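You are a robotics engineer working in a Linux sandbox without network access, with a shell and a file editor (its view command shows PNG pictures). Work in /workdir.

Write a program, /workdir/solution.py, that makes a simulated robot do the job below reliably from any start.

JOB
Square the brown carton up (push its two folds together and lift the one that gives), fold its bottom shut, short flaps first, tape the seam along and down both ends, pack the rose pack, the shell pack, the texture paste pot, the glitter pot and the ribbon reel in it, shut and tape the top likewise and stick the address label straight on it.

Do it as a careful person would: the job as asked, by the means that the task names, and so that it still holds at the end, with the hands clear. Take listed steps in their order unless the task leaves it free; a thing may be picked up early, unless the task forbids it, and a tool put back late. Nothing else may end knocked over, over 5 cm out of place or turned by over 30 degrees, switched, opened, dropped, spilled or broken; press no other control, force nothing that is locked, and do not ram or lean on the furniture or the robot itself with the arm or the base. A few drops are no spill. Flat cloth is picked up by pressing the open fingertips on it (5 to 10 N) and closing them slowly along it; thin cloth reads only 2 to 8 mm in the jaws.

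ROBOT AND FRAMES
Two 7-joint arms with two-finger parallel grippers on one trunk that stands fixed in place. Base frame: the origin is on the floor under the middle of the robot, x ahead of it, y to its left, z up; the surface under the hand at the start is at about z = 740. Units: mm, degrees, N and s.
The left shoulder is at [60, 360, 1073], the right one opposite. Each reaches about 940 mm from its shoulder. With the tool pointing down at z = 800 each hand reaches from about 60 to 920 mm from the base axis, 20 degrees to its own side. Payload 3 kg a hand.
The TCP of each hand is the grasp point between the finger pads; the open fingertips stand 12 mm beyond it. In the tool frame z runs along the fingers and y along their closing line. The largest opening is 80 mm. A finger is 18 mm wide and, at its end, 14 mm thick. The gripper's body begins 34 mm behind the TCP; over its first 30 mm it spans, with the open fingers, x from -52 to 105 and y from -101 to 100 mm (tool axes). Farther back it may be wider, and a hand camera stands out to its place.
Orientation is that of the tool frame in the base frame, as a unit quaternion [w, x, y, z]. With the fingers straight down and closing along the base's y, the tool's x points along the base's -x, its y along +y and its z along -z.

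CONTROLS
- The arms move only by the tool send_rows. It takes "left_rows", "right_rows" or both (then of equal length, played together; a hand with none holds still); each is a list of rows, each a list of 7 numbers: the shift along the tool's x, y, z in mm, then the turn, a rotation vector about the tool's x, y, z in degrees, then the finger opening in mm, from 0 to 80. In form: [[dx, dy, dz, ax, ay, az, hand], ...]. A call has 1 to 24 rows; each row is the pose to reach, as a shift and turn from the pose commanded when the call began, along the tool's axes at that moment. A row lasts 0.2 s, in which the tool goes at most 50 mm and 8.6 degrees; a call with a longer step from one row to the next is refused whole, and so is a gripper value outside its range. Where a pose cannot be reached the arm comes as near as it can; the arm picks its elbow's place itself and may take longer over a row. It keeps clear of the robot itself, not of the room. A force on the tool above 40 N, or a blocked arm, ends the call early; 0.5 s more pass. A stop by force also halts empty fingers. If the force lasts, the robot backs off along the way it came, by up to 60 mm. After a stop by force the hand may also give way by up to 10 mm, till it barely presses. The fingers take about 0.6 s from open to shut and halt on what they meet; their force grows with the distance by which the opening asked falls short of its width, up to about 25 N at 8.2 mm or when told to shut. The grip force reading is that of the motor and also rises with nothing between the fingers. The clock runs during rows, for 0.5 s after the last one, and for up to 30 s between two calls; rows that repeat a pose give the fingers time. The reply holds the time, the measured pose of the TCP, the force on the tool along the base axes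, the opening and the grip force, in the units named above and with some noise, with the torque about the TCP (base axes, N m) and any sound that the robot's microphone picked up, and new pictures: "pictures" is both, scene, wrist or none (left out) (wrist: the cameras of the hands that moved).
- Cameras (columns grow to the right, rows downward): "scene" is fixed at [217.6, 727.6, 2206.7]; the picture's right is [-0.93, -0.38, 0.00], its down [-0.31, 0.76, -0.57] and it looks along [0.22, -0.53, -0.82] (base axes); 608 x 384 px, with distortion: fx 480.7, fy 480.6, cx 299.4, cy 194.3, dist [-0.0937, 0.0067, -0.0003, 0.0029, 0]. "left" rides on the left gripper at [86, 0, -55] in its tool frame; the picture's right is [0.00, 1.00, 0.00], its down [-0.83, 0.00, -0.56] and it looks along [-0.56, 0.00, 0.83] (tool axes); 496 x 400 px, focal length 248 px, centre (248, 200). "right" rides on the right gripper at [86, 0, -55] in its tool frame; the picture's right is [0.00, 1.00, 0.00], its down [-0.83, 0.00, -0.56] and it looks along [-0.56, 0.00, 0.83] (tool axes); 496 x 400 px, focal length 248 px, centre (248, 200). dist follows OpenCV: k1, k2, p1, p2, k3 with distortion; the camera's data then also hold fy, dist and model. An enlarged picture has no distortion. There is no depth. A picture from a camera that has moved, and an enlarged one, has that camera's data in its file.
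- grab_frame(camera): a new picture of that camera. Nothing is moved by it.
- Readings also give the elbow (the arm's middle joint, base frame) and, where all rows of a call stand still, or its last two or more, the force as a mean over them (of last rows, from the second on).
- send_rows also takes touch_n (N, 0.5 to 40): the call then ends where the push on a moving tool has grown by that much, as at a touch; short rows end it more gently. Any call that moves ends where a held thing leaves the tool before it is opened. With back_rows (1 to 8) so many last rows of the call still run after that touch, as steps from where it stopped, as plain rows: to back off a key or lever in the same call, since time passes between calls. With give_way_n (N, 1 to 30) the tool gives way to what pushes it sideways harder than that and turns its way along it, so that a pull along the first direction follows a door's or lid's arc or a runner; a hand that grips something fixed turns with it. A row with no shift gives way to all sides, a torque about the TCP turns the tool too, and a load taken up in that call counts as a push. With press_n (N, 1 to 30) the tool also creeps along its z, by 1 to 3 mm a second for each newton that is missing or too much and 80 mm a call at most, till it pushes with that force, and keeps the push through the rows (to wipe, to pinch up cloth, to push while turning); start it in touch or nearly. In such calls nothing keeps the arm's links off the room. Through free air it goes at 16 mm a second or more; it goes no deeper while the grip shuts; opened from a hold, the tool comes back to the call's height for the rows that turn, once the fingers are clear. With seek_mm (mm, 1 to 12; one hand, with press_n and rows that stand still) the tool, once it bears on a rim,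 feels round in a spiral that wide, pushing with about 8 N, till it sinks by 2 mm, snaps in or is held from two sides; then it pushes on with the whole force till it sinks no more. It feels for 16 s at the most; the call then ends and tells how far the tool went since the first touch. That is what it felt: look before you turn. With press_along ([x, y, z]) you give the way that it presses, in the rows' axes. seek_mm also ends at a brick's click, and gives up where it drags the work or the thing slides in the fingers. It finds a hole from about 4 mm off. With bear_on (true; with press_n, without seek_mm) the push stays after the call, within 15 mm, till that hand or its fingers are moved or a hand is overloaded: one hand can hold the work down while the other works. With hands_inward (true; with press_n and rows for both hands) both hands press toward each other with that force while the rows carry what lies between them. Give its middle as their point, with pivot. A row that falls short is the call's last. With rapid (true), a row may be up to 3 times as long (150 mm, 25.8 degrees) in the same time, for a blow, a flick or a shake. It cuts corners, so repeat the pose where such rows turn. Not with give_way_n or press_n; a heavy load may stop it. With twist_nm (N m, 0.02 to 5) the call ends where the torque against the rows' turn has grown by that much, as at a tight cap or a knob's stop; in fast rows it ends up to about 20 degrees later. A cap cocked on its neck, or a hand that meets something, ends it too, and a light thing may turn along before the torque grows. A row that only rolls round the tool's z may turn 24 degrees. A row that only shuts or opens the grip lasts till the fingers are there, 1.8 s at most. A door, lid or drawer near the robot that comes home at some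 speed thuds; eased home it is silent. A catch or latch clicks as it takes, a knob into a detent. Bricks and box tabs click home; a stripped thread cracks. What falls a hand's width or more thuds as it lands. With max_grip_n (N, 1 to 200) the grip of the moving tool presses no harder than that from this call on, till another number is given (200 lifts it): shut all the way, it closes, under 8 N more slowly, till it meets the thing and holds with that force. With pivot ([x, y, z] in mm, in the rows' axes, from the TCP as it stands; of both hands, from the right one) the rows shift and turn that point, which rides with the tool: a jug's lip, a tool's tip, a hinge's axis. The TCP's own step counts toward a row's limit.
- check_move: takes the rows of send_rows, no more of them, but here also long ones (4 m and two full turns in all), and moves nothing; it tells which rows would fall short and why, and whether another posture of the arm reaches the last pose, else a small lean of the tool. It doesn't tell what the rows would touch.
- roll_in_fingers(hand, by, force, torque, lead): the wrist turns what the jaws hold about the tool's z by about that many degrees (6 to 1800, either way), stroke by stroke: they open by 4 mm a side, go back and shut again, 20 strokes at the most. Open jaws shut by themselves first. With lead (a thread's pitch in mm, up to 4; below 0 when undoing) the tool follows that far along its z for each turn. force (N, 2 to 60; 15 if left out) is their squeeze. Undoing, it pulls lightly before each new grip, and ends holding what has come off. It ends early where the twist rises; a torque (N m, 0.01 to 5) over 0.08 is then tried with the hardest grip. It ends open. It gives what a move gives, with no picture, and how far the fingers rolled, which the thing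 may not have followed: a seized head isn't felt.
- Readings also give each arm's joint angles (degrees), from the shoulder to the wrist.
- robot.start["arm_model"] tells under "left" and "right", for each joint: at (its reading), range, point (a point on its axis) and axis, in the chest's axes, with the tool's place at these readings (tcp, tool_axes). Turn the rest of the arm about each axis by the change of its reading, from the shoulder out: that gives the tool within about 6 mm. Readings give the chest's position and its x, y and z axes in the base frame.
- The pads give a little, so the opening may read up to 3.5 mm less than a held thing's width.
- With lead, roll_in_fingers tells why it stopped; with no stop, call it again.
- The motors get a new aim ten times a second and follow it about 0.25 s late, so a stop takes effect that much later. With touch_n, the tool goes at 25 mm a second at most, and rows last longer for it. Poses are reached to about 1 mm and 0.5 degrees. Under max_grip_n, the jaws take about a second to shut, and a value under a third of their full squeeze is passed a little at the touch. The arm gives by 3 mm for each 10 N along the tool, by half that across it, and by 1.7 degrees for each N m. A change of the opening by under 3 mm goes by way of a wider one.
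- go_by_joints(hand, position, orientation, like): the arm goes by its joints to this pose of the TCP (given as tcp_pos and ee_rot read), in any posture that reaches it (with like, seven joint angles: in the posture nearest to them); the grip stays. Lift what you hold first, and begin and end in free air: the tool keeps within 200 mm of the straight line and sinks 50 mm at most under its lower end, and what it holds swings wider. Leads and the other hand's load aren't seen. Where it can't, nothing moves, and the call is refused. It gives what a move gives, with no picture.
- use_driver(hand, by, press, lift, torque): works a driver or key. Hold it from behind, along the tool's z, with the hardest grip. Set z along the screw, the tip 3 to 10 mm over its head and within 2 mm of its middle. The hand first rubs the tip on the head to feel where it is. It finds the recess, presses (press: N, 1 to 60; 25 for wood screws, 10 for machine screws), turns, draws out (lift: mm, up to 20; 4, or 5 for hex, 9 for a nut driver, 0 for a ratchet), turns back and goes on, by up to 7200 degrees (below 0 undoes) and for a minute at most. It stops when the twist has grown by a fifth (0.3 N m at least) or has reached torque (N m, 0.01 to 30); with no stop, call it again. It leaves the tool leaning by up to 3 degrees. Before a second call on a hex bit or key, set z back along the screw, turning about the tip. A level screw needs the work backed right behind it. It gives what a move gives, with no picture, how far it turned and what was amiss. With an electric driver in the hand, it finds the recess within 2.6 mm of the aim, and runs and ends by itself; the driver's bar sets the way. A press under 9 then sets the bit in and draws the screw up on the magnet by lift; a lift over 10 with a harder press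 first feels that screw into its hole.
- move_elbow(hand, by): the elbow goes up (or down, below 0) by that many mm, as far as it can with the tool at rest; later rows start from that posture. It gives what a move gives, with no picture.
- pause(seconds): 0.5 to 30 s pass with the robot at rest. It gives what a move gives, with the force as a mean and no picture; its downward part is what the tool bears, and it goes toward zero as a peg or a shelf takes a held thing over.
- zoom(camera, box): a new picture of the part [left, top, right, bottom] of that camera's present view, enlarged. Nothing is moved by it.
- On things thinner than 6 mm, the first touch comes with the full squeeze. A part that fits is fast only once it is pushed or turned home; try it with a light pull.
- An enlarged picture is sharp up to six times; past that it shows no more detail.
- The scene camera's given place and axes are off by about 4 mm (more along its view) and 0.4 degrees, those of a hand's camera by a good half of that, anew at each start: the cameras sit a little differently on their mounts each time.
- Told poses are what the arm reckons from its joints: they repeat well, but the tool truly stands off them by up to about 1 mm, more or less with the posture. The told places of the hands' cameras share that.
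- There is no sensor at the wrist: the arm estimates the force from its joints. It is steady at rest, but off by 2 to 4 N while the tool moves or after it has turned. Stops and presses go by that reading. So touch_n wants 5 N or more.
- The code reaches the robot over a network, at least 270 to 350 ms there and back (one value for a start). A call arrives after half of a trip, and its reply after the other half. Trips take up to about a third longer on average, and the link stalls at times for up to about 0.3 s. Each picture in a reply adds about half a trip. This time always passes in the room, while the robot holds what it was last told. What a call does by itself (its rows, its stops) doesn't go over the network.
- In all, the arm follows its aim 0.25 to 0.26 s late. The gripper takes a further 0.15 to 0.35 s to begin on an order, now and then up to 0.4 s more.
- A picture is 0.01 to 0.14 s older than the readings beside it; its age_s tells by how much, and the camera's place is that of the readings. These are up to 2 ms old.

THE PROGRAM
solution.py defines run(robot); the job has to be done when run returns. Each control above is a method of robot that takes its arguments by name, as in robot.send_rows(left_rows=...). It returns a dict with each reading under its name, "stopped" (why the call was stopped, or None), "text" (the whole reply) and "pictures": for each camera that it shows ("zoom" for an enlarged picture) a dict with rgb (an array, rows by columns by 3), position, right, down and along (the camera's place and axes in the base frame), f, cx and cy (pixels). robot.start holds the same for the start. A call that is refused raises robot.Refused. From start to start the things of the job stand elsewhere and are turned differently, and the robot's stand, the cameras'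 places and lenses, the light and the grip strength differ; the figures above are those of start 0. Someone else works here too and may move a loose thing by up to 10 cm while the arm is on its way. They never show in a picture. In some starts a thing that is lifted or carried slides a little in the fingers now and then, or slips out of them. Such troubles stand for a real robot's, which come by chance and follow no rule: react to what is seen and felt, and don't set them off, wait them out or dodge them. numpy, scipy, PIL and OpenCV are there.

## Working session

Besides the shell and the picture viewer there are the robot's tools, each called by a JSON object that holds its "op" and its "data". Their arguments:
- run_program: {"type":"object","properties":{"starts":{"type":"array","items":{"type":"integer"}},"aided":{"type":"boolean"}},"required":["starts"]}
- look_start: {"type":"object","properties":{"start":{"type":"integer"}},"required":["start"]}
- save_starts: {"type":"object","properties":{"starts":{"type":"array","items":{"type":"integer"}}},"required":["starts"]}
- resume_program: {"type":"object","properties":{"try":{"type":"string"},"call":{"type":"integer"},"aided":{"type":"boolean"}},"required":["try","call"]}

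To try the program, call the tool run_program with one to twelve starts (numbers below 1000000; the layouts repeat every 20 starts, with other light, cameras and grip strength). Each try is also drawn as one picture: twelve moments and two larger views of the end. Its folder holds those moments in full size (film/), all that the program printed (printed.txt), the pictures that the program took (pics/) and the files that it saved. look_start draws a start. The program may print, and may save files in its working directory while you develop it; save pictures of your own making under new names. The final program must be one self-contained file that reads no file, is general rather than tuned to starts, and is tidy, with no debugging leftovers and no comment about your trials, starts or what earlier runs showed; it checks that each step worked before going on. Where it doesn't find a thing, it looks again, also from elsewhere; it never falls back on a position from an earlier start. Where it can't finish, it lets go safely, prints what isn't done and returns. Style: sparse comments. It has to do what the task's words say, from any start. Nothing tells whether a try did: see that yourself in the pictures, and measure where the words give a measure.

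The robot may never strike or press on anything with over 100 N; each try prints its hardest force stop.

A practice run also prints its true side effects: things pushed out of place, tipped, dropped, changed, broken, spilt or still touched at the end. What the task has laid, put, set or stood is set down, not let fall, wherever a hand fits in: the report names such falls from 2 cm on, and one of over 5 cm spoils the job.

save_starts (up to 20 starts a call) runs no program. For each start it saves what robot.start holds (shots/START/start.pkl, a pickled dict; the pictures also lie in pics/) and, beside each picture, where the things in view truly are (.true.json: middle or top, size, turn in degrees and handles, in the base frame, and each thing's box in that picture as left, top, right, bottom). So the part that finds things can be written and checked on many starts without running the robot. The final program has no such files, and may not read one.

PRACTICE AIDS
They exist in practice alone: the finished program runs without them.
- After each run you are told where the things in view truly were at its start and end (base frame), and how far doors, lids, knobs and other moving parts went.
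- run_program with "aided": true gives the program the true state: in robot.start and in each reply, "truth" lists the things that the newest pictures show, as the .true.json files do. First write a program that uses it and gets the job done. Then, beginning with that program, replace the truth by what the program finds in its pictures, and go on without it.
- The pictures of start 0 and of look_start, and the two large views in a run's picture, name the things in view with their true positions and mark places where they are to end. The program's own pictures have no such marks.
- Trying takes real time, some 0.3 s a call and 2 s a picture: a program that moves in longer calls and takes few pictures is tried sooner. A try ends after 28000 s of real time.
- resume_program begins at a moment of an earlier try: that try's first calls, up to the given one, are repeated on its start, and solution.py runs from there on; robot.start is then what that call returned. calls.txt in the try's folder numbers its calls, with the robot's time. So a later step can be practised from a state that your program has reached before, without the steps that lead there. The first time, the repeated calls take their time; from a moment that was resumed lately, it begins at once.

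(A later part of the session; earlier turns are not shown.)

{"op": "run_program", "data": {"starts": [440,441,442,443,444,445,446,447,448,449]}}

```text
start 440: the program ran to its end; ended at 1068 s after 429 calls; force stops 0; side effects: none; picture: runs/114_start440/film.png
truly, at the start (base frame, mm): brown carton middle [626.0, -282.0, 742.0], turned -112.0 degrees; rose pack middle [578.0, 126.0, 761.0], turned -101.0 degrees; brown carton inside top [585.0, -265.0, 813.0], turned -112.0 degrees; shell pack middle [556.0, 9.0, 759.0], turned -101.0 degrees; texture paste pot middle [670.0, 129.0, 766.0], turned -101.0 degrees; glitter pot middle [655.0, 51.0, 765.0], turned -101.0 degrees; ribbon reel middle [640.0, -28.0, 759.0], turned -101.0 degrees; address label middle [756.0, 55.0, 815.0], turned -91.0 degrees; brown carton front bottom flap middle [546.0, -250.0, 742.0], turned to 0.0 degrees (shut 90.0, open 0.0); brown carton left bottom flap middle [561.0, -223.0, 748.0], turned to 0.0 degrees (shut 90.0, open 0.0); brown carton back bottom flap middle [494.0, -379.0, 751.0], turned to 0.0 degrees (shut 90.0, open 0.0); order board middle [611.0, 59.0, 743.0], turned -101.0 degrees; brown carton right bottom flap middle [486.0, -409.0, 744.0], turned to -0.0 degrees (shut 90.0, open 0.0); brown carton left wall middle [637.0, -254.0, 748.0], turned to 2.0 degrees (shut 90.0, open 0.0); brown carton back wall middle [574.0, -412.0, 751.0], turned to 178.0 degrees (shut 90.0, open 0.0); brown carton right wall middle [562.0, -440.0, 744.0], turned to 2.0 degrees (shut 90.0, open 0.0)
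truly, at the end (base frame, mm): brown carton middle [573.0, -349.0, 792.0], turned -166.0 degrees; address label middle [544.0, -248.0, 845.0], turned -75.0 degrees; brown carton right top flap middle [488.0, -295.0, 839.0], turned to 89.9 degrees (shut 90.0, open 0.0); brown carton front top flap middle [564.0, -314.0, 843.0], turned to 90.2 degrees (shut 90.0, open 0.0); brown carton right wall middle [454.0, -305.0, 792.0], turned to 87.6 degrees (shut 90.0, open 0.0); brown carton back top flap middle [541.0, -246.0, 843.0], turned to 90.2 degrees (shut 90.0, open 0.0); brown carton left top flap middle [617.0, -265.0, 839.0], turned to 89.9 degrees (shut 90.0, open 0.0)
truly, parts that move: brown carton front bottom flap turns from 90 (shut) to 0 (open) degrees: 0 at the start, -0.3 to 90.3 on the way, 90 at the end; brown carton left bottom flap turns from 90 (shut) to 0 (open) degrees: 0 at the start, 0 to 112.3 on the way, 89.7 at the end; brown carton back bottom flap turns from 90 (shut) to 0 (open) degrees: 0 at the start, -1.5 to 90.3 on the way, 90 at the end; brown carton right bottom flap turns from 90 (shut) to 0 (open) degrees: -0 at the start, -0 to 113.4 on the way, 89.7 at the end; brown carton left wall turns from 90 (shut) to 0 (open) degrees: 2 at the start, 2 to 135 on the way, 87.6 at the end; brown carton back wall turns from 90 (shut) to 0 (open) degrees: 178 at the start, 45 to 178 on the way, 92.4 at the end; brown carton right wall turns from 90 (shut) to 0 (open) degrees: 2 at the start, 2 to 135 on the way, 87.6 at the end; brown carton left top flap turns from 90 (shut) to 0 (open) degrees: 0 at the start, -1.1 to 110.5 on the way, 89.9 at the end

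start 441: the program ran to its end; ended at 1036 s after 426 calls; force stops 0; side effects: rose pack was let fall 3 cm into its place; picture: runs/114_start441/film.png
truly, at the start (base frame, mm): brown carton middle [657.0, -148.0, 742.0], turned -114.0 degrees; rose pack middle [599.0, 88.0, 761.0], turned 86.0 degrees; brown carton inside top [616.0, -130.0, 813.0], turned -114.0 degrees; shell pack middle [607.0, 208.0, 759.0], turned 86.0 degrees; texture paste pot middle [507.0, 74.0, 766.0], turned 86.0 degrees; glitter pot middle [513.0, 154.0, 765.0], turned 86.0 degrees; ribbon reel middle [518.0, 234.0, 759.0], turned 86.0 degrees; address label middle [708.0, 75.0, 815.0], turned -83.0 degrees; brown carton back wall middle [600.0, -276.0, 751.0], turned to 178.0 degrees (shut 90.0, open 0.0); brown carton back top flap middle [679.0, -311.0, 751.0], turned to 0.0 degrees (shut 90.0, open 0.0); brown carton right wall middle [588.0, -304.0, 744.0], turned to 2.0 degrees (shut 90.0, open 0.0); brown carton back bottom flap middle [521.0, -241.0, 751.0], turned to 0.0 degrees (shut 90.0, open 0.0); order board middle [558.0, 151.0, 743.0], turned 86.0 degrees; brown carton right top flap middle [663.0, -337.0, 744.0], turned to -0.0 degrees (shut 90.0, open 0.0); brown carton left wall middle [669.0, -121.0, 748.0], turned to 2.0 degrees (shut 90.0, open 0.0); brown carton right bottom flap middle [513.0, -270.0, 744.0], turned to -0.0 degrees (shut 90.0, open 0.0)
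truly, at the end (base frame, mm): brown carton middle [556.0, -264.0, 792.0], turned -166.0 degrees; address label middle [531.0, -161.0, 845.0], turned -76.0 degrees; brown carton right top flap middle [471.0, -210.0, 839.0], turned to 89.9 degrees (shut 90.0, open 0.0); brown carton front top flap middle [547.0, -229.0, 843.0], turned to 90.2 degrees (shut 90.0, open 0.0); teal tape gun middle [629.0, -582.0, 769.0], turned 15.0 degrees; brown carton right wall middle [437.0, -220.0, 792.0], turned to 87.8 degrees (shut 90.0, open 0.0)
truly, parts that move: brown carton back wall turns from 90 (shut) to 0 (open) degrees: 178 at the start, 45 to 178 on the way, 92.2 at the end; brown carton back top flap turns from 90 (shut) to 0 (open) degrees: 0 at the start, -97.7 to 90.3 on the way, 90.2 at the end; brown carton right wall turns from 90 (shut) to 0 (open) degrees: 2 at the start, 2 to 135 on the way, 87.8 at the end; brown carton back bottom flap turns from 90 (shut) to 0 (open) degrees: 0 at the start, -1.5 to 90.3 on the way, 90 at the end; brown carton right top flap turns from 90 (shut) to 0 (open) degrees: -0 at the start, -0 to 109.5 on the way, 89.9 at the end; brown carton left wall turns from 90 (shut) to 0 (open) degrees: 2 at the start, 2 to 135 on the way, 87.8 at the end; brown carton right bottom flap turns from 90 (shut) to 0 (open) degrees: -0 at the start, -0 to 113.9 on the way, 89.7 at the end; brown carton left top flap turns from 90 (shut) to 0 (open) degrees: 0 at the start, -0.4 to 110.5 on the way, 89.9 at the end

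start 442: the program ran to its end; ended at 1036 s after 419 calls; force stops 0; side effects: shell pack was let fall 2 cm into its place; picture: runs/114_start442/film.png
truly, at the start (base frame, mm): brown carton middle [667.0, -186.0, 742.0], turned -88.0 degrees; rose pack middle [526.0, 189.0, 761.0], turned -105.0 degrees; brown carton inside top [622.0, -188.0, 813.0], turned -88.0 degrees; shell pack middle [496.0, 73.0, 759.0], turned -105.0 degrees; texture paste pot middle [618.0, 186.0, 766.0], turned -105.0 degrees; glitter pot middle [598.0, 109.0, 765.0], turned -105.0 degrees; ribbon reel middle [578.0, 31.0, 759.0], turned -105.0 degrees; address label middle [735.0, 115.0, 815.0], turned -71.0 degrees; label feeder middle [771.0, 128.0, 777.0], turned -71.0 degrees; order board middle [555.0, 120.0, 743.0], turned -105.0 degrees; brown carton front bottom flap middle [581.0, -190.0, 742.0], turned to 0.0 degrees (shut 90.0, open 0.0); brown carton left bottom flap middle [583.0, -160.0, 748.0], turned to 0.0 degrees (shut 90.0, open 0.0); brown carton back bottom flap middle [586.0, -330.0, 751.0], turned to 0.0 degrees (shut 90.0, open 0.0); brown carton right bottom flap middle [591.0, -360.0, 744.0], turned to -0.0 degrees (shut 90.0, open 0.0); brown carton left wall middle [666.0, -156.0, 748.0], turned to 2.0 degrees (shut 90.0, open 0.0); brown carton back wall middle [672.0, -326.0, 751.0], turned to 178.0 degrees (shut 90.0, open 0.0)
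truly, at the end (base frame, mm): brown carton middle [564.0, -275.0, 792.0], turned -166.0 degrees; address label middle [535.0, -175.0, 845.0], turned -76.0 degrees; brown carton right top flap middle [479.0, -221.0, 839.0], turned to 89.9 degrees (shut 90.0, open 0.0); brown carton front top flap middle [555.0, -241.0, 843.0], turned to 90.2 degrees (shut 90.0, open 0.0); teal tape gun middle [629.0, -528.0, 769.0], turned 0.0 degrees; brown carton right wall middle [445.0, -231.0, 792.0], turned to 87.3 degrees (shut 90.0, open 0.0)
truly, parts that move: brown carton front bottom flap turns from 90 (shut) to 0 (open) degrees: 0 at the start, -0.8 to 90.3 on the way, 90 at the end; brown carton left bottom flap turns from 90 (shut) to 0 (open) degrees: 0 at the start, 0 to 114.5 on the way, 89.7 at the end; brown carton back bottom flap turns from 90 (shut) to 0 (open) degrees: 0 at the start, -1.8 to 90.3 on the way, 90 at the end; brown carton right bottom flap turns from 90 (shut) to 0 (open) degrees: -0 at the start, -0 to 113.7 on the way, 89.7 at the end; brown carton left wall turns from 90 (shut) to 0 (open) degrees: 2 at the start, 2 to 135 on the way, 87.3 at the end; brown carton back wall turns from 90 (shut) to 0 (open) degrees: 178 at the start, 45 to 178 on the way, 92.7 at the end; brown carton back top flap turns from 90 (shut) to 0 (open) degrees: 0 at the start, -96.8 to 90.3 on the way, 90.2 at the end; brown carton front top flap turns from 90 (shut) to 0 (open) degrees: 0 at the start, -98.3 to 90.3 on the way, 90.2 at the end

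start 443: the program ran to its end; ended at 1074 s after 432 calls; force stops 0; side effects: none; picture: runs/114_start443/film.png
truly, at the start (base frame, mm): brown carton middle [622.0, -297.0, 742.0], turned -95.0 degrees; rose pack middle [668.0, -13.0, 761.0], turned 109.0 degrees; brown carton inside top [578.0, -294.0, 813.0], turned -95.0 degrees; shell pack middle [629.0, 100.0, 759.0], turned 109.0 degrees; texture paste pot middle [590.0, -61.0, 766.0], turned 109.0 degrees; glitter pot middle [564.0, 14.0, 765.0], turned 109.0 degrees; address label middle [778.0, 11.0, 815.0], turned -103.0 degrees; brown carton front bottom flap middle [536.0, -290.0, 742.0], turned to 0.0 degrees (shut 90.0, open 0.0); brown carton back bottom flap middle [524.0, -430.0, 751.0], turned to 0.0 degrees (shut 90.0, open 0.0); brown carton left bottom flap middle [542.0, -260.0, 748.0], turned to 0.0 degrees (shut 90.0, open 0.0); brown carton back wall middle [610.0, -437.0, 751.0], turned to 178.0 degrees (shut 90.0, open 0.0); brown carton left wall middle [625.0, -267.0, 748.0], turned to 2.0 degrees (shut 90.0, open 0.0); brown carton left top flap middle [707.0, -274.0, 748.0], turned to 0.0 degrees (shut 90.0, open 0.0); brown carton front top flap middle [708.0, -305.0, 742.0], turned to 0.0 degrees (shut 90.0, open 0.0); brown carton back top flap middle [696.0, -444.0, 751.0], turned to 0.0 degrees (shut 90.0, open 0.0)
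truly, at the end (base frame, mm): brown carton middle [584.0, -373.0, 792.0], turned -167.0 degrees; address label middle [557.0, -271.0, 845.0], turned -77.0 degrees; brown carton right top flap middle [500.0, -318.0, 839.0], turned to 89.9 degrees (shut 90.0, open 0.0); brown carton front top flap middle [576.0, -339.0, 843.0], turned to 90.2 degrees (shut 90.0, open 0.0); brown carton right wall middle [465.0, -328.0, 792.0], turned to 87.5 degrees (shut 90.0, open 0.0); brown carton back top flap middle [553.0, -270.0, 843.0], turned to 90.2 degrees (shut 90.0, open 0.0)
truly, parts that move: brown carton front bottom flap turns from 90 (shut) to 0 (open) degrees: 0 at the start, -1 to 90.3 on the way, 90 at the end; brown carton back bottom flap turns from 90 (shut) to 0 (open) degrees: 0 at the start, -1.7 to 90.3 on the way, 90 at the end; brown carton left bottom flap turns from 90 (shut) to 0 (open) degrees: 0 at the start, 0 to 112.4 on the way, 89.7 at the end; brown carton back wall turns from 90 (shut) to 0 (open) degrees: 178 at the start, 45 to 178 on the way, 92.5 at the end; brown carton left wall turns from 90 (shut) to 0 (open) degrees: 2 at the start, 2 to 135 on the way, 87.5 at the end; brown carton left top flap turns from 90 (shut) to 0 (open) degrees: 0 at the start, -0.8 to 110.4 on the way, 89.9 at the end; brown carton front top flap turns from 90 (shut) to 0 (open) degrees: 0 at the start, -98.1 to 90.3 on the way, 90.2 at the end; brown carton back top flap turns from 90 (shut) to 0 (open) degrees: 0 at the start, -97.7 to 90.3 on the way, 90.2 at the end

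start 444: the program ran to its end; ended at 1017 s after 406 calls; force stops 0; side effects: none; picture: runs/114_start444/film.png
truly, at the start (base frame, mm): brown carton middle [600.0, -112.0, 742.0], turned -103.0 degrees; rose pack middle [568.0, 290.0, 761.0], turned -93.0 degrees; brown carton inside top [556.0, -101.0, 813.0], turned -103.0 degrees; shell pack middle [561.0, 170.0, 759.0], turned -93.0 degrees; texture paste pot middle [659.0, 305.0, 766.0], turned -93.0 degrees; glitter pot middle [654.0, 225.0, 765.0], turned -93.0 degrees; ribbon reel middle [650.0, 145.0, 759.0], turned -93.0 degrees; address label middle [785.0, 159.0, 815.0], turned -81.0 degrees; brown carton back bottom flap middle [483.0, -228.0, 751.0], turned to 0.0 degrees (shut 90.0, open 0.0); brown carton back wall middle [567.0, -248.0, 751.0], turned to 178.0 degrees (shut 90.0, open 0.0); order board middle [609.0, 228.0, 743.0], turned -93.0 degrees; brown carton right bottom flap middle [480.0, -258.0, 744.0], turned to -0.0 degrees (shut 90.0, open 0.0); brown carton right wall middle [560.0, -277.0, 744.0], turned to 2.0 degrees (shut 90.0, open 0.0); brown carton back top flap middle [651.0, -268.0, 751.0], turned to 0.0 degrees (shut 90.0, open 0.0); brown carton front bottom flap middle [516.0, -92.0, 742.0], turned to 0.0 degrees (shut 90.0, open 0.0); brown carton right top flap middle [641.0, -296.0, 744.0], turned to -0.0 degrees (shut 90.0, open 0.0)
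truly, at the end (base frame, mm): brown carton middle [570.0, -259.0, 792.0], turned -167.0 degrees; address label middle [541.0, -157.0, 845.0], turned -77.0 degrees; brown carton right top flap middle [487.0, -203.0, 839.0], turned to 89.9 degrees (shut 90.0, open 0.0); brown carton front top flap middle [562.0, -224.0, 843.0], turned to 90.2 degrees (shut 90.0, open 0.0); order board middle [609.0, 228.0, 743.0], turned -93.0 degrees
truly, parts that move: brown carton back bottom flap turns from 90 (shut) to 0 (open) degrees: 0 at the start, -1.5 to 90.3 on the way, 90 at the end; brown carton back wall turns from 90 (shut) to 0 (open) degrees: 178 at the start, 45 to 178 on the way, 92.4 at the end; brown carton right bottom flap turns from 90 (shut) to 0 (open) degrees: -0 at the start, -0 to 113.4 on the way, 89.7 at the end; brown carton right wall turns from 90 (shut) to 0 (open) degrees: 2 at the start, 2 to 135 on the way, 87.6 at the end; brown carton back top flap turns from 90 (shut) to 0 (open) degrees: 0 at the start, -98.2 to 90.3 on the way, 90.2 at the end; brown carton front bottom flap turns from 90 (shut) to 0 (open) degrees: 0 at the start, -0.9 to 90.3 on the way, 90 at the end; brown carton right top flap turns from 90 (shut) to 0 (open) degrees: -0 at the start, -1.3 to 110 on the way, 89.9 at the end; brown carton front top flap turns from 90 (shut) to 0 (open) degrees: 0 at the start, -97.4 to 90.3 on the way, 90.2 at the end

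start 445: the program ran to its end; ended at 1049 s after 424 calls; force stops 0; side effects: none; picture: runs/114_start445/film.png
truly, at the start (base frame, mm): rose pack middle [539.0, 110.0, 761.0], turned 93.0 degrees; brown carton inside top [452.0, -285.0, 813.0], turned -85.0 degrees; shell pack middle [532.0, 230.0, 759.0], turned 93.0 degrees; texture paste pot middle [450.0, 86.0, 766.0], turned 93.0 degrees; glitter pot middle [446.0, 165.0, 765.0], turned 93.0 degrees; ribbon reel middle [441.0, 245.0, 759.0], turned 93.0 degrees; address label middle [682.0, 38.0, 815.0], turned -81.0 degrees; brown carton left wall middle [494.0, -251.0, 748.0], turned to 2.0 degrees (shut 90.0, open 0.0); brown carton left top flap middle [576.0, -243.0, 748.0], turned to 0.0 degrees (shut 90.0, open 0.0); order board middle [491.0, 168.0, 743.0], turned 93.0 degrees; brown carton front top flap middle [583.0, -273.0, 742.0], turned to 0.0 degrees (shut 90.0, open 0.0); label feeder middle [720.0, 44.0, 777.0], turned -81.0 degrees; brown carton left bottom flap middle [412.0, -259.0, 748.0], turned to 0.0 degrees (shut 90.0, open 0.0); brown carton front bottom flap middle [411.0, -289.0, 742.0], turned to 0.0 degrees (shut 90.0, open 0.0); brown carton back wall middle [510.0, -420.0, 751.0], turned to 178.0 degrees (shut 90.0, open 0.0); brown carton back top flap middle [596.0, -412.0, 751.0], turned to 0.0 degrees (shut 90.0, open 0.0)
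truly, at the end (base frame, mm): brown carton middle [567.0, -319.0, 792.0], turned -166.0 degrees; address label middle [534.0, -214.0, 845.0], turned -77.0 degrees; brown carton right top flap middle [483.0, -265.0, 839.0], turned to 89.9 degrees (shut 90.0, open 0.0); brown carton front top flap middle [559.0, -284.0, 843.0], turned to 90.2 degrees (shut 90.0, open 0.0); brown carton right wall middle [449.0, -275.0, 792.0], turned to 87.9 degrees (shut 90.0, open 0.0); teal tape gun middle [602.0, -631.0, 769.0], turned -8.0 degrees; order board middle [491.0, 168.0, 743.0], turned 93.0 degrees; brown carton back top flap middle [536.0, -215.0, 843.0], turned to 90.2 degrees (shut 90.0, open 0.0)
truly, parts that move: brown carton left wall turns from 90 (shut) to 0 (open) degrees: 2 at the start, 2 to 135 on the way, 87.9 at the end; brown carton left top flap turns from 90 (shut) to 0 (open) degrees: 0 at the start, -0.7 to 110.5 on the way, 89.9 at the end; brown carton front top flap turns from 90 (shut) to 0 (open) degrees: 0 at the start, -97.9 to 90.4 on the way, 90.2 at the end; brown carton left bottom flap turns from 90 (shut) to 0 (open) degrees: 0 at the start, 0 to 113.8 on the way, 89.7 at the end; brown carton front bottom flap turns from 90 (shut) to 0 (open) degrees: 0 at the start, -0.2 to 90.3 on the way, 90 at the end; brown carton back wall turns from 90 (shut) to 0 (open) degrees: 178 at the start, 45 to 178 on the way, 92.1 at the end; brown carton back top flap turns from 90 (shut) to 0 (open) degrees: 0 at the start, -97.4 to 90.3 on the way, 90.2 at the end; brown carton back bottom flap turns from 90 (shut) to 0 (open) degrees: 0 at the start, -1.5 to 90.3 on the way, 90 at the end

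start 446: the program ran to its end; ended at 1139 s after 448 calls; force stops 0; side effects: rose pack was let fall 2 cm into its place; shell pack was let fall 4 cm into its place; picture: runs/114_start446/film.png
truly, at the start (base frame, mm): brown carton middle [639.0, -241.0, 742.0], turned -60.0 degrees; rose pack middle [685.0, -34.0, 761.0], turned 85.0 degrees; brown carton inside top [600.0, -263.0, 813.0], turned -60.0 degrees; shell pack middle [696.0, 86.0, 759.0], turned 85.0 degrees; texture paste pot middle [594.0, -46.0, 766.0], turned 85.0 degrees; glitter pot middle [601.0, 34.0, 765.0], turned 85.0 degrees; ribbon reel middle [608.0, 114.0, 759.0], turned 85.0 degrees; address label middle [813.0, 58.0, 815.0], turned -110.0 degrees; brown carton left bottom flap middle [552.0, -256.0, 748.0], turned to 0.0 degrees (shut 90.0, open 0.0); order board middle [646.0, 30.0, 743.0], turned 85.0 degrees; brown carton front bottom flap middle [564.0, -284.0, 742.0], turned to 0.0 degrees (shut 90.0, open 0.0); brown carton left wall middle [624.0, -215.0, 748.0], turned to 2.0 degrees (shut 90.0, open 0.0); brown carton back bottom flap middle [633.0, -405.0, 751.0], turned to 0.0 degrees (shut 90.0, open 0.0); brown carton left top flap middle [695.0, -174.0, 748.0], turned to 0.0 degrees (shut 90.0, open 0.0); brown carton right bottom flap middle [651.0, -429.0, 744.0], turned to -0.0 degrees (shut 90.0, open 0.0); brown carton front top flap middle [714.0, -198.0, 742.0], turned to 0.0 degrees (shut 90.0, open 0.0)
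truly, at the end (base frame, mm): brown carton middle [618.0, -363.0, 792.0], turned -170.0 degrees; address label middle [596.0, -262.0, 845.0], turned -80.0 degrees; brown carton right top flap middle [537.0, -303.0, 839.0], turned to 89.9 degrees (shut 90.0, open 0.0); brown carton front top flap middle [611.0, -328.0, 843.0], turned to 90.2 degrees (shut 90.0, open 0.0); brown carton right wall middle [502.0, -310.0, 792.0], turned to 87.9 degrees (shut 90.0, open 0.0); brown carton back top flap middle [594.0, -257.0, 843.0], turned to 90.2 degrees (shut 90.0, open 0.0)
truly, parts that move: brown carton left bottom flap turns from 90 (shut) to 0 (open) degrees: 0 at the start, 0 to 112.1 on the way, 89.7 at the end; brown carton front bottom flap turns from 90 (shut) to 0 (open) degrees: 0 at the start, -0.9 to 90.3 on the way, 90 at the end; brown carton left wall turns from 90 (shut) to 0 (open) degrees: 2 at the start, 2 to 135 on the way, 87.9 at the end; brown carton back bottom flap turns from 90 (shut) to 0 (open) degrees: 0 at the start, -1.5 to 90.3 on the way, 90 at the end; brown carton left top flap turns from 90 (shut) to 0 (open) degrees: 0 at the start, -0.6 to 110.4 on the way, 89.9 at the end; brown carton right bottom flap turns from 90 (shut) to 0 (open) degrees: -0 at the start, -0 to 112.4 on the way, 89.7 at the end; brown carton front top flap turns from 90 (shut) to 0 (open) degrees: 0 at the start, -97.8 to 90.4 on the way, 90.2 at the end; brown carton back top flap turns from 90 (shut) to 0 (open) degrees: 0 at the start, -97 to 90.3 on the way, 90.2 at the end

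start 447: the program ran to its end; ended at 1027 s after 419 calls; force stops 0; side effects: none; picture: runs/114_start447/film.png
truly, at the start (base frame, mm): brown carton middle [518.0, -141.0, 742.0], turned -89.0 degrees; rose pack middle [438.0, 238.0, 761.0], turned -86.0 degrees; brown carton inside top [474.0, -142.0, 813.0], turned -89.0 degrees; shell pack middle [448.0, 118.0, 759.0], turned -86.0 degrees; texture paste pot middle [526.0, 265.0, 766.0], turned -86.0 degrees; glitter pot middle [533.0, 185.0, 765.0], turned -86.0 degrees; ribbon reel middle [539.0, 105.0, 759.0], turned -86.0 degrees; address label middle [641.0, 83.0, 815.0], turned -66.0 degrees; order board middle [488.0, 181.0, 743.0], turned -86.0 degrees; brown carton left wall middle [518.0, -111.0, 748.0], turned to 2.0 degrees (shut 90.0, open 0.0); brown carton back wall middle [520.0, -281.0, 751.0], turned to 178.0 degrees (shut 90.0, open 0.0); brown carton left bottom flap middle [436.0, -112.0, 748.0], turned to 0.0 degrees (shut 90.0, open 0.0); brown carton front bottom flap middle [432.0, -142.0, 742.0], turned to 0.0 degrees (shut 90.0, open 0.0); brown carton back bottom flap middle [434.0, -282.0, 751.0], turned to 0.0 degrees (shut 90.0, open 0.0); brown carton left top flap middle [600.0, -110.0, 748.0], turned to 0.0 degrees (shut 90.0, open 0.0); brown carton front top flap middle [605.0, -140.0, 742.0], turned to 0.0 degrees (shut 90.0, open 0.0)
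truly, at the end (base frame, mm): brown carton middle [567.0, -300.0, 792.0], turned -167.0 degrees; address label middle [539.0, -198.0, 845.0], turned -77.0 degrees; brown carton right top flap middle [483.0, -244.0, 839.0], turned to 89.9 degrees (shut 90.0, open 0.0); teal tape gun middle [567.0, -588.0, 769.0], turned 10.0 degrees; brown carton front top flap middle [559.0, -265.0, 843.0], turned to 90.2 degrees (shut 90.0, open 0.0); brown carton right wall middle [449.0, -254.0, 792.0], turned to 87.5 degrees (shut 90.0, open 0.0); order board middle [488.0, 181.0, 743.0], turned -86.0 degrees; brown carton back top flap middle [537.0, -196.0, 843.0], turned to 90.2 degrees (shut 90.0, open 0.0)
truly, parts that move: brown carton left wall turns from 90 (shut) to 0 (open) degrees: 2 at the start, 2 to 135 on the way, 87.5 at the end; brown carton back wall turns from 90 (shut) to 0 (open) degrees: 178 at the start, 45 to 178 on the way, 92.4 at the end; brown carton left bottom flap turns from 90 (shut) to 0 (open) degrees: 0 at the start, 0 to 112.9 on the way, 89.7 at the end; brown carton front bottom flap turns from 90 (shut) to 0 (open) degrees: 0 at the start, -0.9 to 90.3 on the way, 90 at the end; brown carton back bottom flap turns from 90 (shut) to 0 (open) degrees: 0 at the start, -2 to 90.3 on the way, 90 at the end; brown carton left top flap turns from 90 (shut) to 0 (open) degrees: 0 at the start, -1.2 to 110.5 on the way, 89.9 at the end; brown carton front top flap turns from 90 (shut) to 0 (open) degrees: 0 at the start, -97.6 to 90.3 on the way, 90.2 at the end; brown carton back top flap turns from 90 (shut) to 0 (open) degrees: 0 at the start, -96.7 to 90.3 on the way, 90.2 at the end

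start 448: the program ran to its end; ended at 1064 s after 426 calls; force stops 0; side effects: shell pack was let fall 3 cm into its place; picture: runs/114_start448/film.png
truly, at the start (base frame, mm): brown carton middle [534.0, -247.0, 742.0], turned -66.0 degrees; rose pack middle [498.0, 27.0, 761.0], turned 74.0 degrees; brown carton inside top [494.0, -266.0, 813.0], turned -66.0 degrees; shell pack middle [532.0, 142.0, 759.0], turned 74.0 degrees; texture paste pot middle [406.0, 33.0, 766.0], turned 74.0 degrees; glitter pot middle [428.0, 110.0, 765.0], turned 74.0 degrees; ribbon reel middle [451.0, 187.0, 759.0], turned 74.0 degrees; address label middle [661.0, 60.0, 815.0], turned -111.0 degrees; order board middle [472.0, 97.0, 743.0], turned 74.0 degrees; brown carton back wall middle [592.0, -375.0, 751.0], turned to 178.0 degrees (shut 90.0, open 0.0); brown carton back bottom flap middle [513.0, -410.0, 751.0], turned to 0.0 degrees (shut 90.0, open 0.0); label feeder middle [696.0, 46.0, 777.0], turned -111.0 degrees; brown carton back top flap middle [670.0, -339.0, 751.0], turned to 0.0 degrees (shut 90.0, open 0.0); brown carton front bottom flap middle [456.0, -283.0, 742.0], turned to 0.0 degrees (shut 90.0, open 0.0); brown carton left wall middle [522.0, -220.0, 748.0], turned to 2.0 degrees (shut 90.0, open 0.0); teal tape gun middle [585.0, -581.0, 769.0], turned 13.0 degrees
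truly, at the end (base frame, mm): brown carton middle [563.0, -320.0, 792.0], turned -167.0 degrees; address label middle [536.0, -220.0, 845.0], turned -77.0 degrees; brown carton right top flap middle [480.0, -264.0, 839.0], turned to 89.9 degrees (shut 90.0, open 0.0); brown carton front top flap middle [555.0, -285.0, 843.0], turned to 90.2 degrees (shut 90.0, open 0.0); teal tape gun middle [589.0, -580.0, 769.0], turned 14.0 degrees; brown carton right wall middle [445.0, -274.0, 792.0], turned to 87.6 degrees (shut 90.0, open 0.0); brown carton back top flap middle [534.0, -216.0, 843.0], turned to 90.2 degrees (shut 90.0, open 0.0); brown carton left top flap middle [609.0, -237.0, 839.0], turned to 89.9 degrees (shut 90.0, open 0.0)
truly, parts that move: brown carton back wall turns from 90 (shut) to 0 (open) degrees: 178 at the start, 45 to 178 on the way, 92.4 at the end; brown carton back bottom flap turns from 90 (shut) to 0 (open) degrees: 0 at the start, -1.5 to 90.3 on the way, 90 at the end; brown carton back top flap turns from 90 (shut) to 0 (open) degrees: 0 at the start, -97.3 to 90.3 on the way, 90.2 at the end; brown carton front bottom flap turns from 90 (shut) to 0 (open) degrees: 0 at the start, -0.6 to 90.3 on the way, 90 at the end; brown carton left wall turns from 90 (shut) to 0 (open) degrees: 2 at the start, 2 to 135 on the way, 87.6 at the end; brown carton front top flap turns from 90 (shut) to 0 (open) degrees: 0 at the start, -97.9 to 90.3 on the way, 90.2 at the end; brown carton left top flap turns from 90 (shut) to 0 (open) degrees: 0 at the start, -1.2 to 110.5 on the way, 89.9 at the end; brown carton left bottom flap turns from 90 (shut) to 0 (open) degrees: 0 at the start, 0 to 112.6 on the way, 89.7 at the end

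start 449: the program ran to its end; ended at 1062 s after 433 calls; force stops 0; side effects: shell pack was let fall 2 cm into its place; picture: runs/114_start449/film.png
truly, at the start (base frame, mm): brown carton middle [554.0, -153.0, 742.0], turned -59.0 degrees; rose pack middle [529.0, 378.0, 761.0], turned -93.0 degrees; brown carton inside top [516.0, -176.0, 813.0], turned -59.0 degrees; shell pack middle [522.0, 259.0, 759.0], turned -93.0 degrees; texture paste pot middle [620.0, 394.0, 766.0], turned -93.0 degrees; glitter pot middle [615.0, 314.0, 765.0], turned -93.0 degrees; ribbon reel middle [611.0, 234.0, 759.0], turned -93.0 degrees; address label middle [735.0, 169.0, 815.0], turned -79.0 degrees; brown carton left wall middle [539.0, -127.0, 748.0], turned to 2.0 degrees (shut 90.0, open 0.0); brown carton left bottom flap middle [468.0, -169.0, 748.0], turned to 0.0 degrees (shut 90.0, open 0.0); brown carton front bottom flap middle [480.0, -197.0, 742.0], turned to 0.0 degrees (shut 90.0, open 0.0); brown carton left top flap middle [610.0, -85.0, 748.0], turned to 0.0 degrees (shut 90.0, open 0.0); brown carton front top flap middle [629.0, -109.0, 742.0], turned to 0.0 degrees (shut 90.0, open 0.0); order board middle [570.0, 316.0, 743.0], turned -93.0 degrees; brown carton back wall middle [626.0, -274.0, 751.0], turned to 178.0 degrees (shut 90.0, open 0.0); brown carton back bottom flap middle [551.0, -318.0, 751.0], turned to 0.0 degrees (shut 90.0, open 0.0)
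truly, at the end (base frame, mm): brown carton middle [561.0, -262.0, 792.0], turned -164.0 degrees; address label middle [527.0, -163.0, 845.0], turned -74.0 degrees; order board middle [571.0, 316.0, 743.0], turned -93.0 degrees; brown carton right top flap middle [475.0, -211.0, 839.0], turned to 89.9 degrees (shut 90.0, open 0.0); brown carton front top flap middle [551.0, -228.0, 843.0], turned to 90.2 degrees (shut 90.0, open 0.0); teal tape gun middle [640.0, -475.0, 769.0], turned 0.0 degrees; brown carton right wall middle [441.0, -222.0, 792.0], turned to 87.8 degrees (shut 90.0, open 0.0)
truly, parts that move: brown carton left wall turns from 90 (shut) to 0 (open) degrees: 2 at the start, 2 to 135 on the way, 87.8 at the end; brown carton left bottom flap turns from 90 (shut) to 0 (open) degrees: 0 at the start, 0 to 111.6 on the way, 89.7 at the end; brown carton front bottom flap turns from 90 (shut) to 0 (open) degrees: 0 at the start, -0.3 to 90.3 on the way, 90 at the end; brown carton left top flap turns from 90 (shut) to 0 (open) degrees: 0 at the start, -0.5 to 110.5 on the way, 89.9 at the end; brown carton front top flap turns from 90 (shut) to 0 (open) degrees: 0 at the start, -97.1 to 90.3 on the way, 90.2 at the end; brown carton back wall turns from 90 (shut) to 0 (open) degrees: 178 at the start, 45 to 178 on the way, 92.2 at the end; brown carton back bottom flap turns from 90 (shut) to 0 (open) degrees: 0 at the start, -1.5 to 90.3 on the way, 90 at the end; brown carton back top flap turns from 90 (shut) to 0 (open) degrees: 0 at the start, -97.9 to 90.3 on the way, 90.2 at the end
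```

```bash
cd /workdir; cat runs/114*/printed.txt; cat proof.py; python3 - $(cd runs; ls -d 114*) < proof.py; grep -c "left the tool\|thud" runs/114*/calls.txt; head -5 runs/114_start446/calls.txt
```

```text
import sys,glob,json,cv2,numpy as np
rows=[]
for d in sys.argv[1:]:
    P=[(f,json.load(open(f[:-3]+'json'))) for f in sorted(glob.glob('runs/%s/pics/*_right.png'%d))]
    tape=[k for k,(f,j) in enumerate(P) if -0.93<j['along'][2]<-0.895 and j['position'][2]>1060 and j['position'][1]<-100 and abs(j['along'][1])>0.03 and (abs(j['position'][2]-1113)<4 or abs(j['position'][2]-1071.5)<4)]
    t1=[k for k in tape if P[k][1]['position'][2]>1100]; t2=[k for k in tape if P[k][1]['position'][2]<1100]
    spread=[k for k,(f,j) in enumerate(P) if abs(j['position'][2]-1127)<4 and j['along'][2]<-0.9 and (not t2 or k<t2[0])]
    print(d,'tape looks',len(t1),len(t2),'spread looks',len(spread))
    def im(k,half):
        a=cv2.imread(P[k][0]); cy=290 if k in tape else 160
        return cv2.resize(a[max(cy-half,0):cy+half,248-half:248+half],(150,150),interpolation=cv2.INTER_AREA if half>110 else cv2.INTER_CUBIC)
    r=[im(k,85) for k in t1[-2:]]+[im(k,85) for k in spread[-1:]]+[im(k,85) for k in t2[-2:]]+[im(len(P)-1,125)]
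    r=np.hstack(r+[np.zeros((150,150,3),np.uint8)]*(6-len(r))); cv2.putText(r,d[-3:],(3,16),0,0.6,(0,255,255),2); rows.append(r)
rows+=[rows[0]*0]*(len(rows)%2)
cv2.imwrite('w/a.png',np.hstack([np.vstack(rows[:len(rows)//2]),np.vstack(rows[len(rows)//2:])]))
114_start440 tape looks 2 2 spread looks 8
114_start441 tape looks 2 2 spread looks 8
114_start442 tape looks 2 2 spread looks 8
114_start443 tape looks 2 2 spread looks 8
114_start444 tape looks 2 2 spread looks 8
114_start445 tape looks 2 2 spread looks 8
114_start446 tape looks 2 2 spread looks 8
114_start447 tape looks 2 2 spread looks 8
114_start448 tape looks 2 2 spread looks 8
114_start449 tape looks 2 2 spread looks 9
runs/114_start440/calls.txt:0
runs/114_start441/calls.txt:0
runs/114_start442/calls.txt:0
runs/114_start443/calls.txt:0
runs/114_start444/calls.txt:0
runs/114_start445/calls.txt:0
runs/114_start446/calls.txt:0
runs/114_start447/calls.txt:0
runs/114_start448/calls.txt:0
runs/114_start449/calls.txt:0
1 2.1 s send_rows
2 2.5 s grab_frame
3 4.3 s send_rows
4 4.7 s grab_frame
5 5.3 s grab_frame
```

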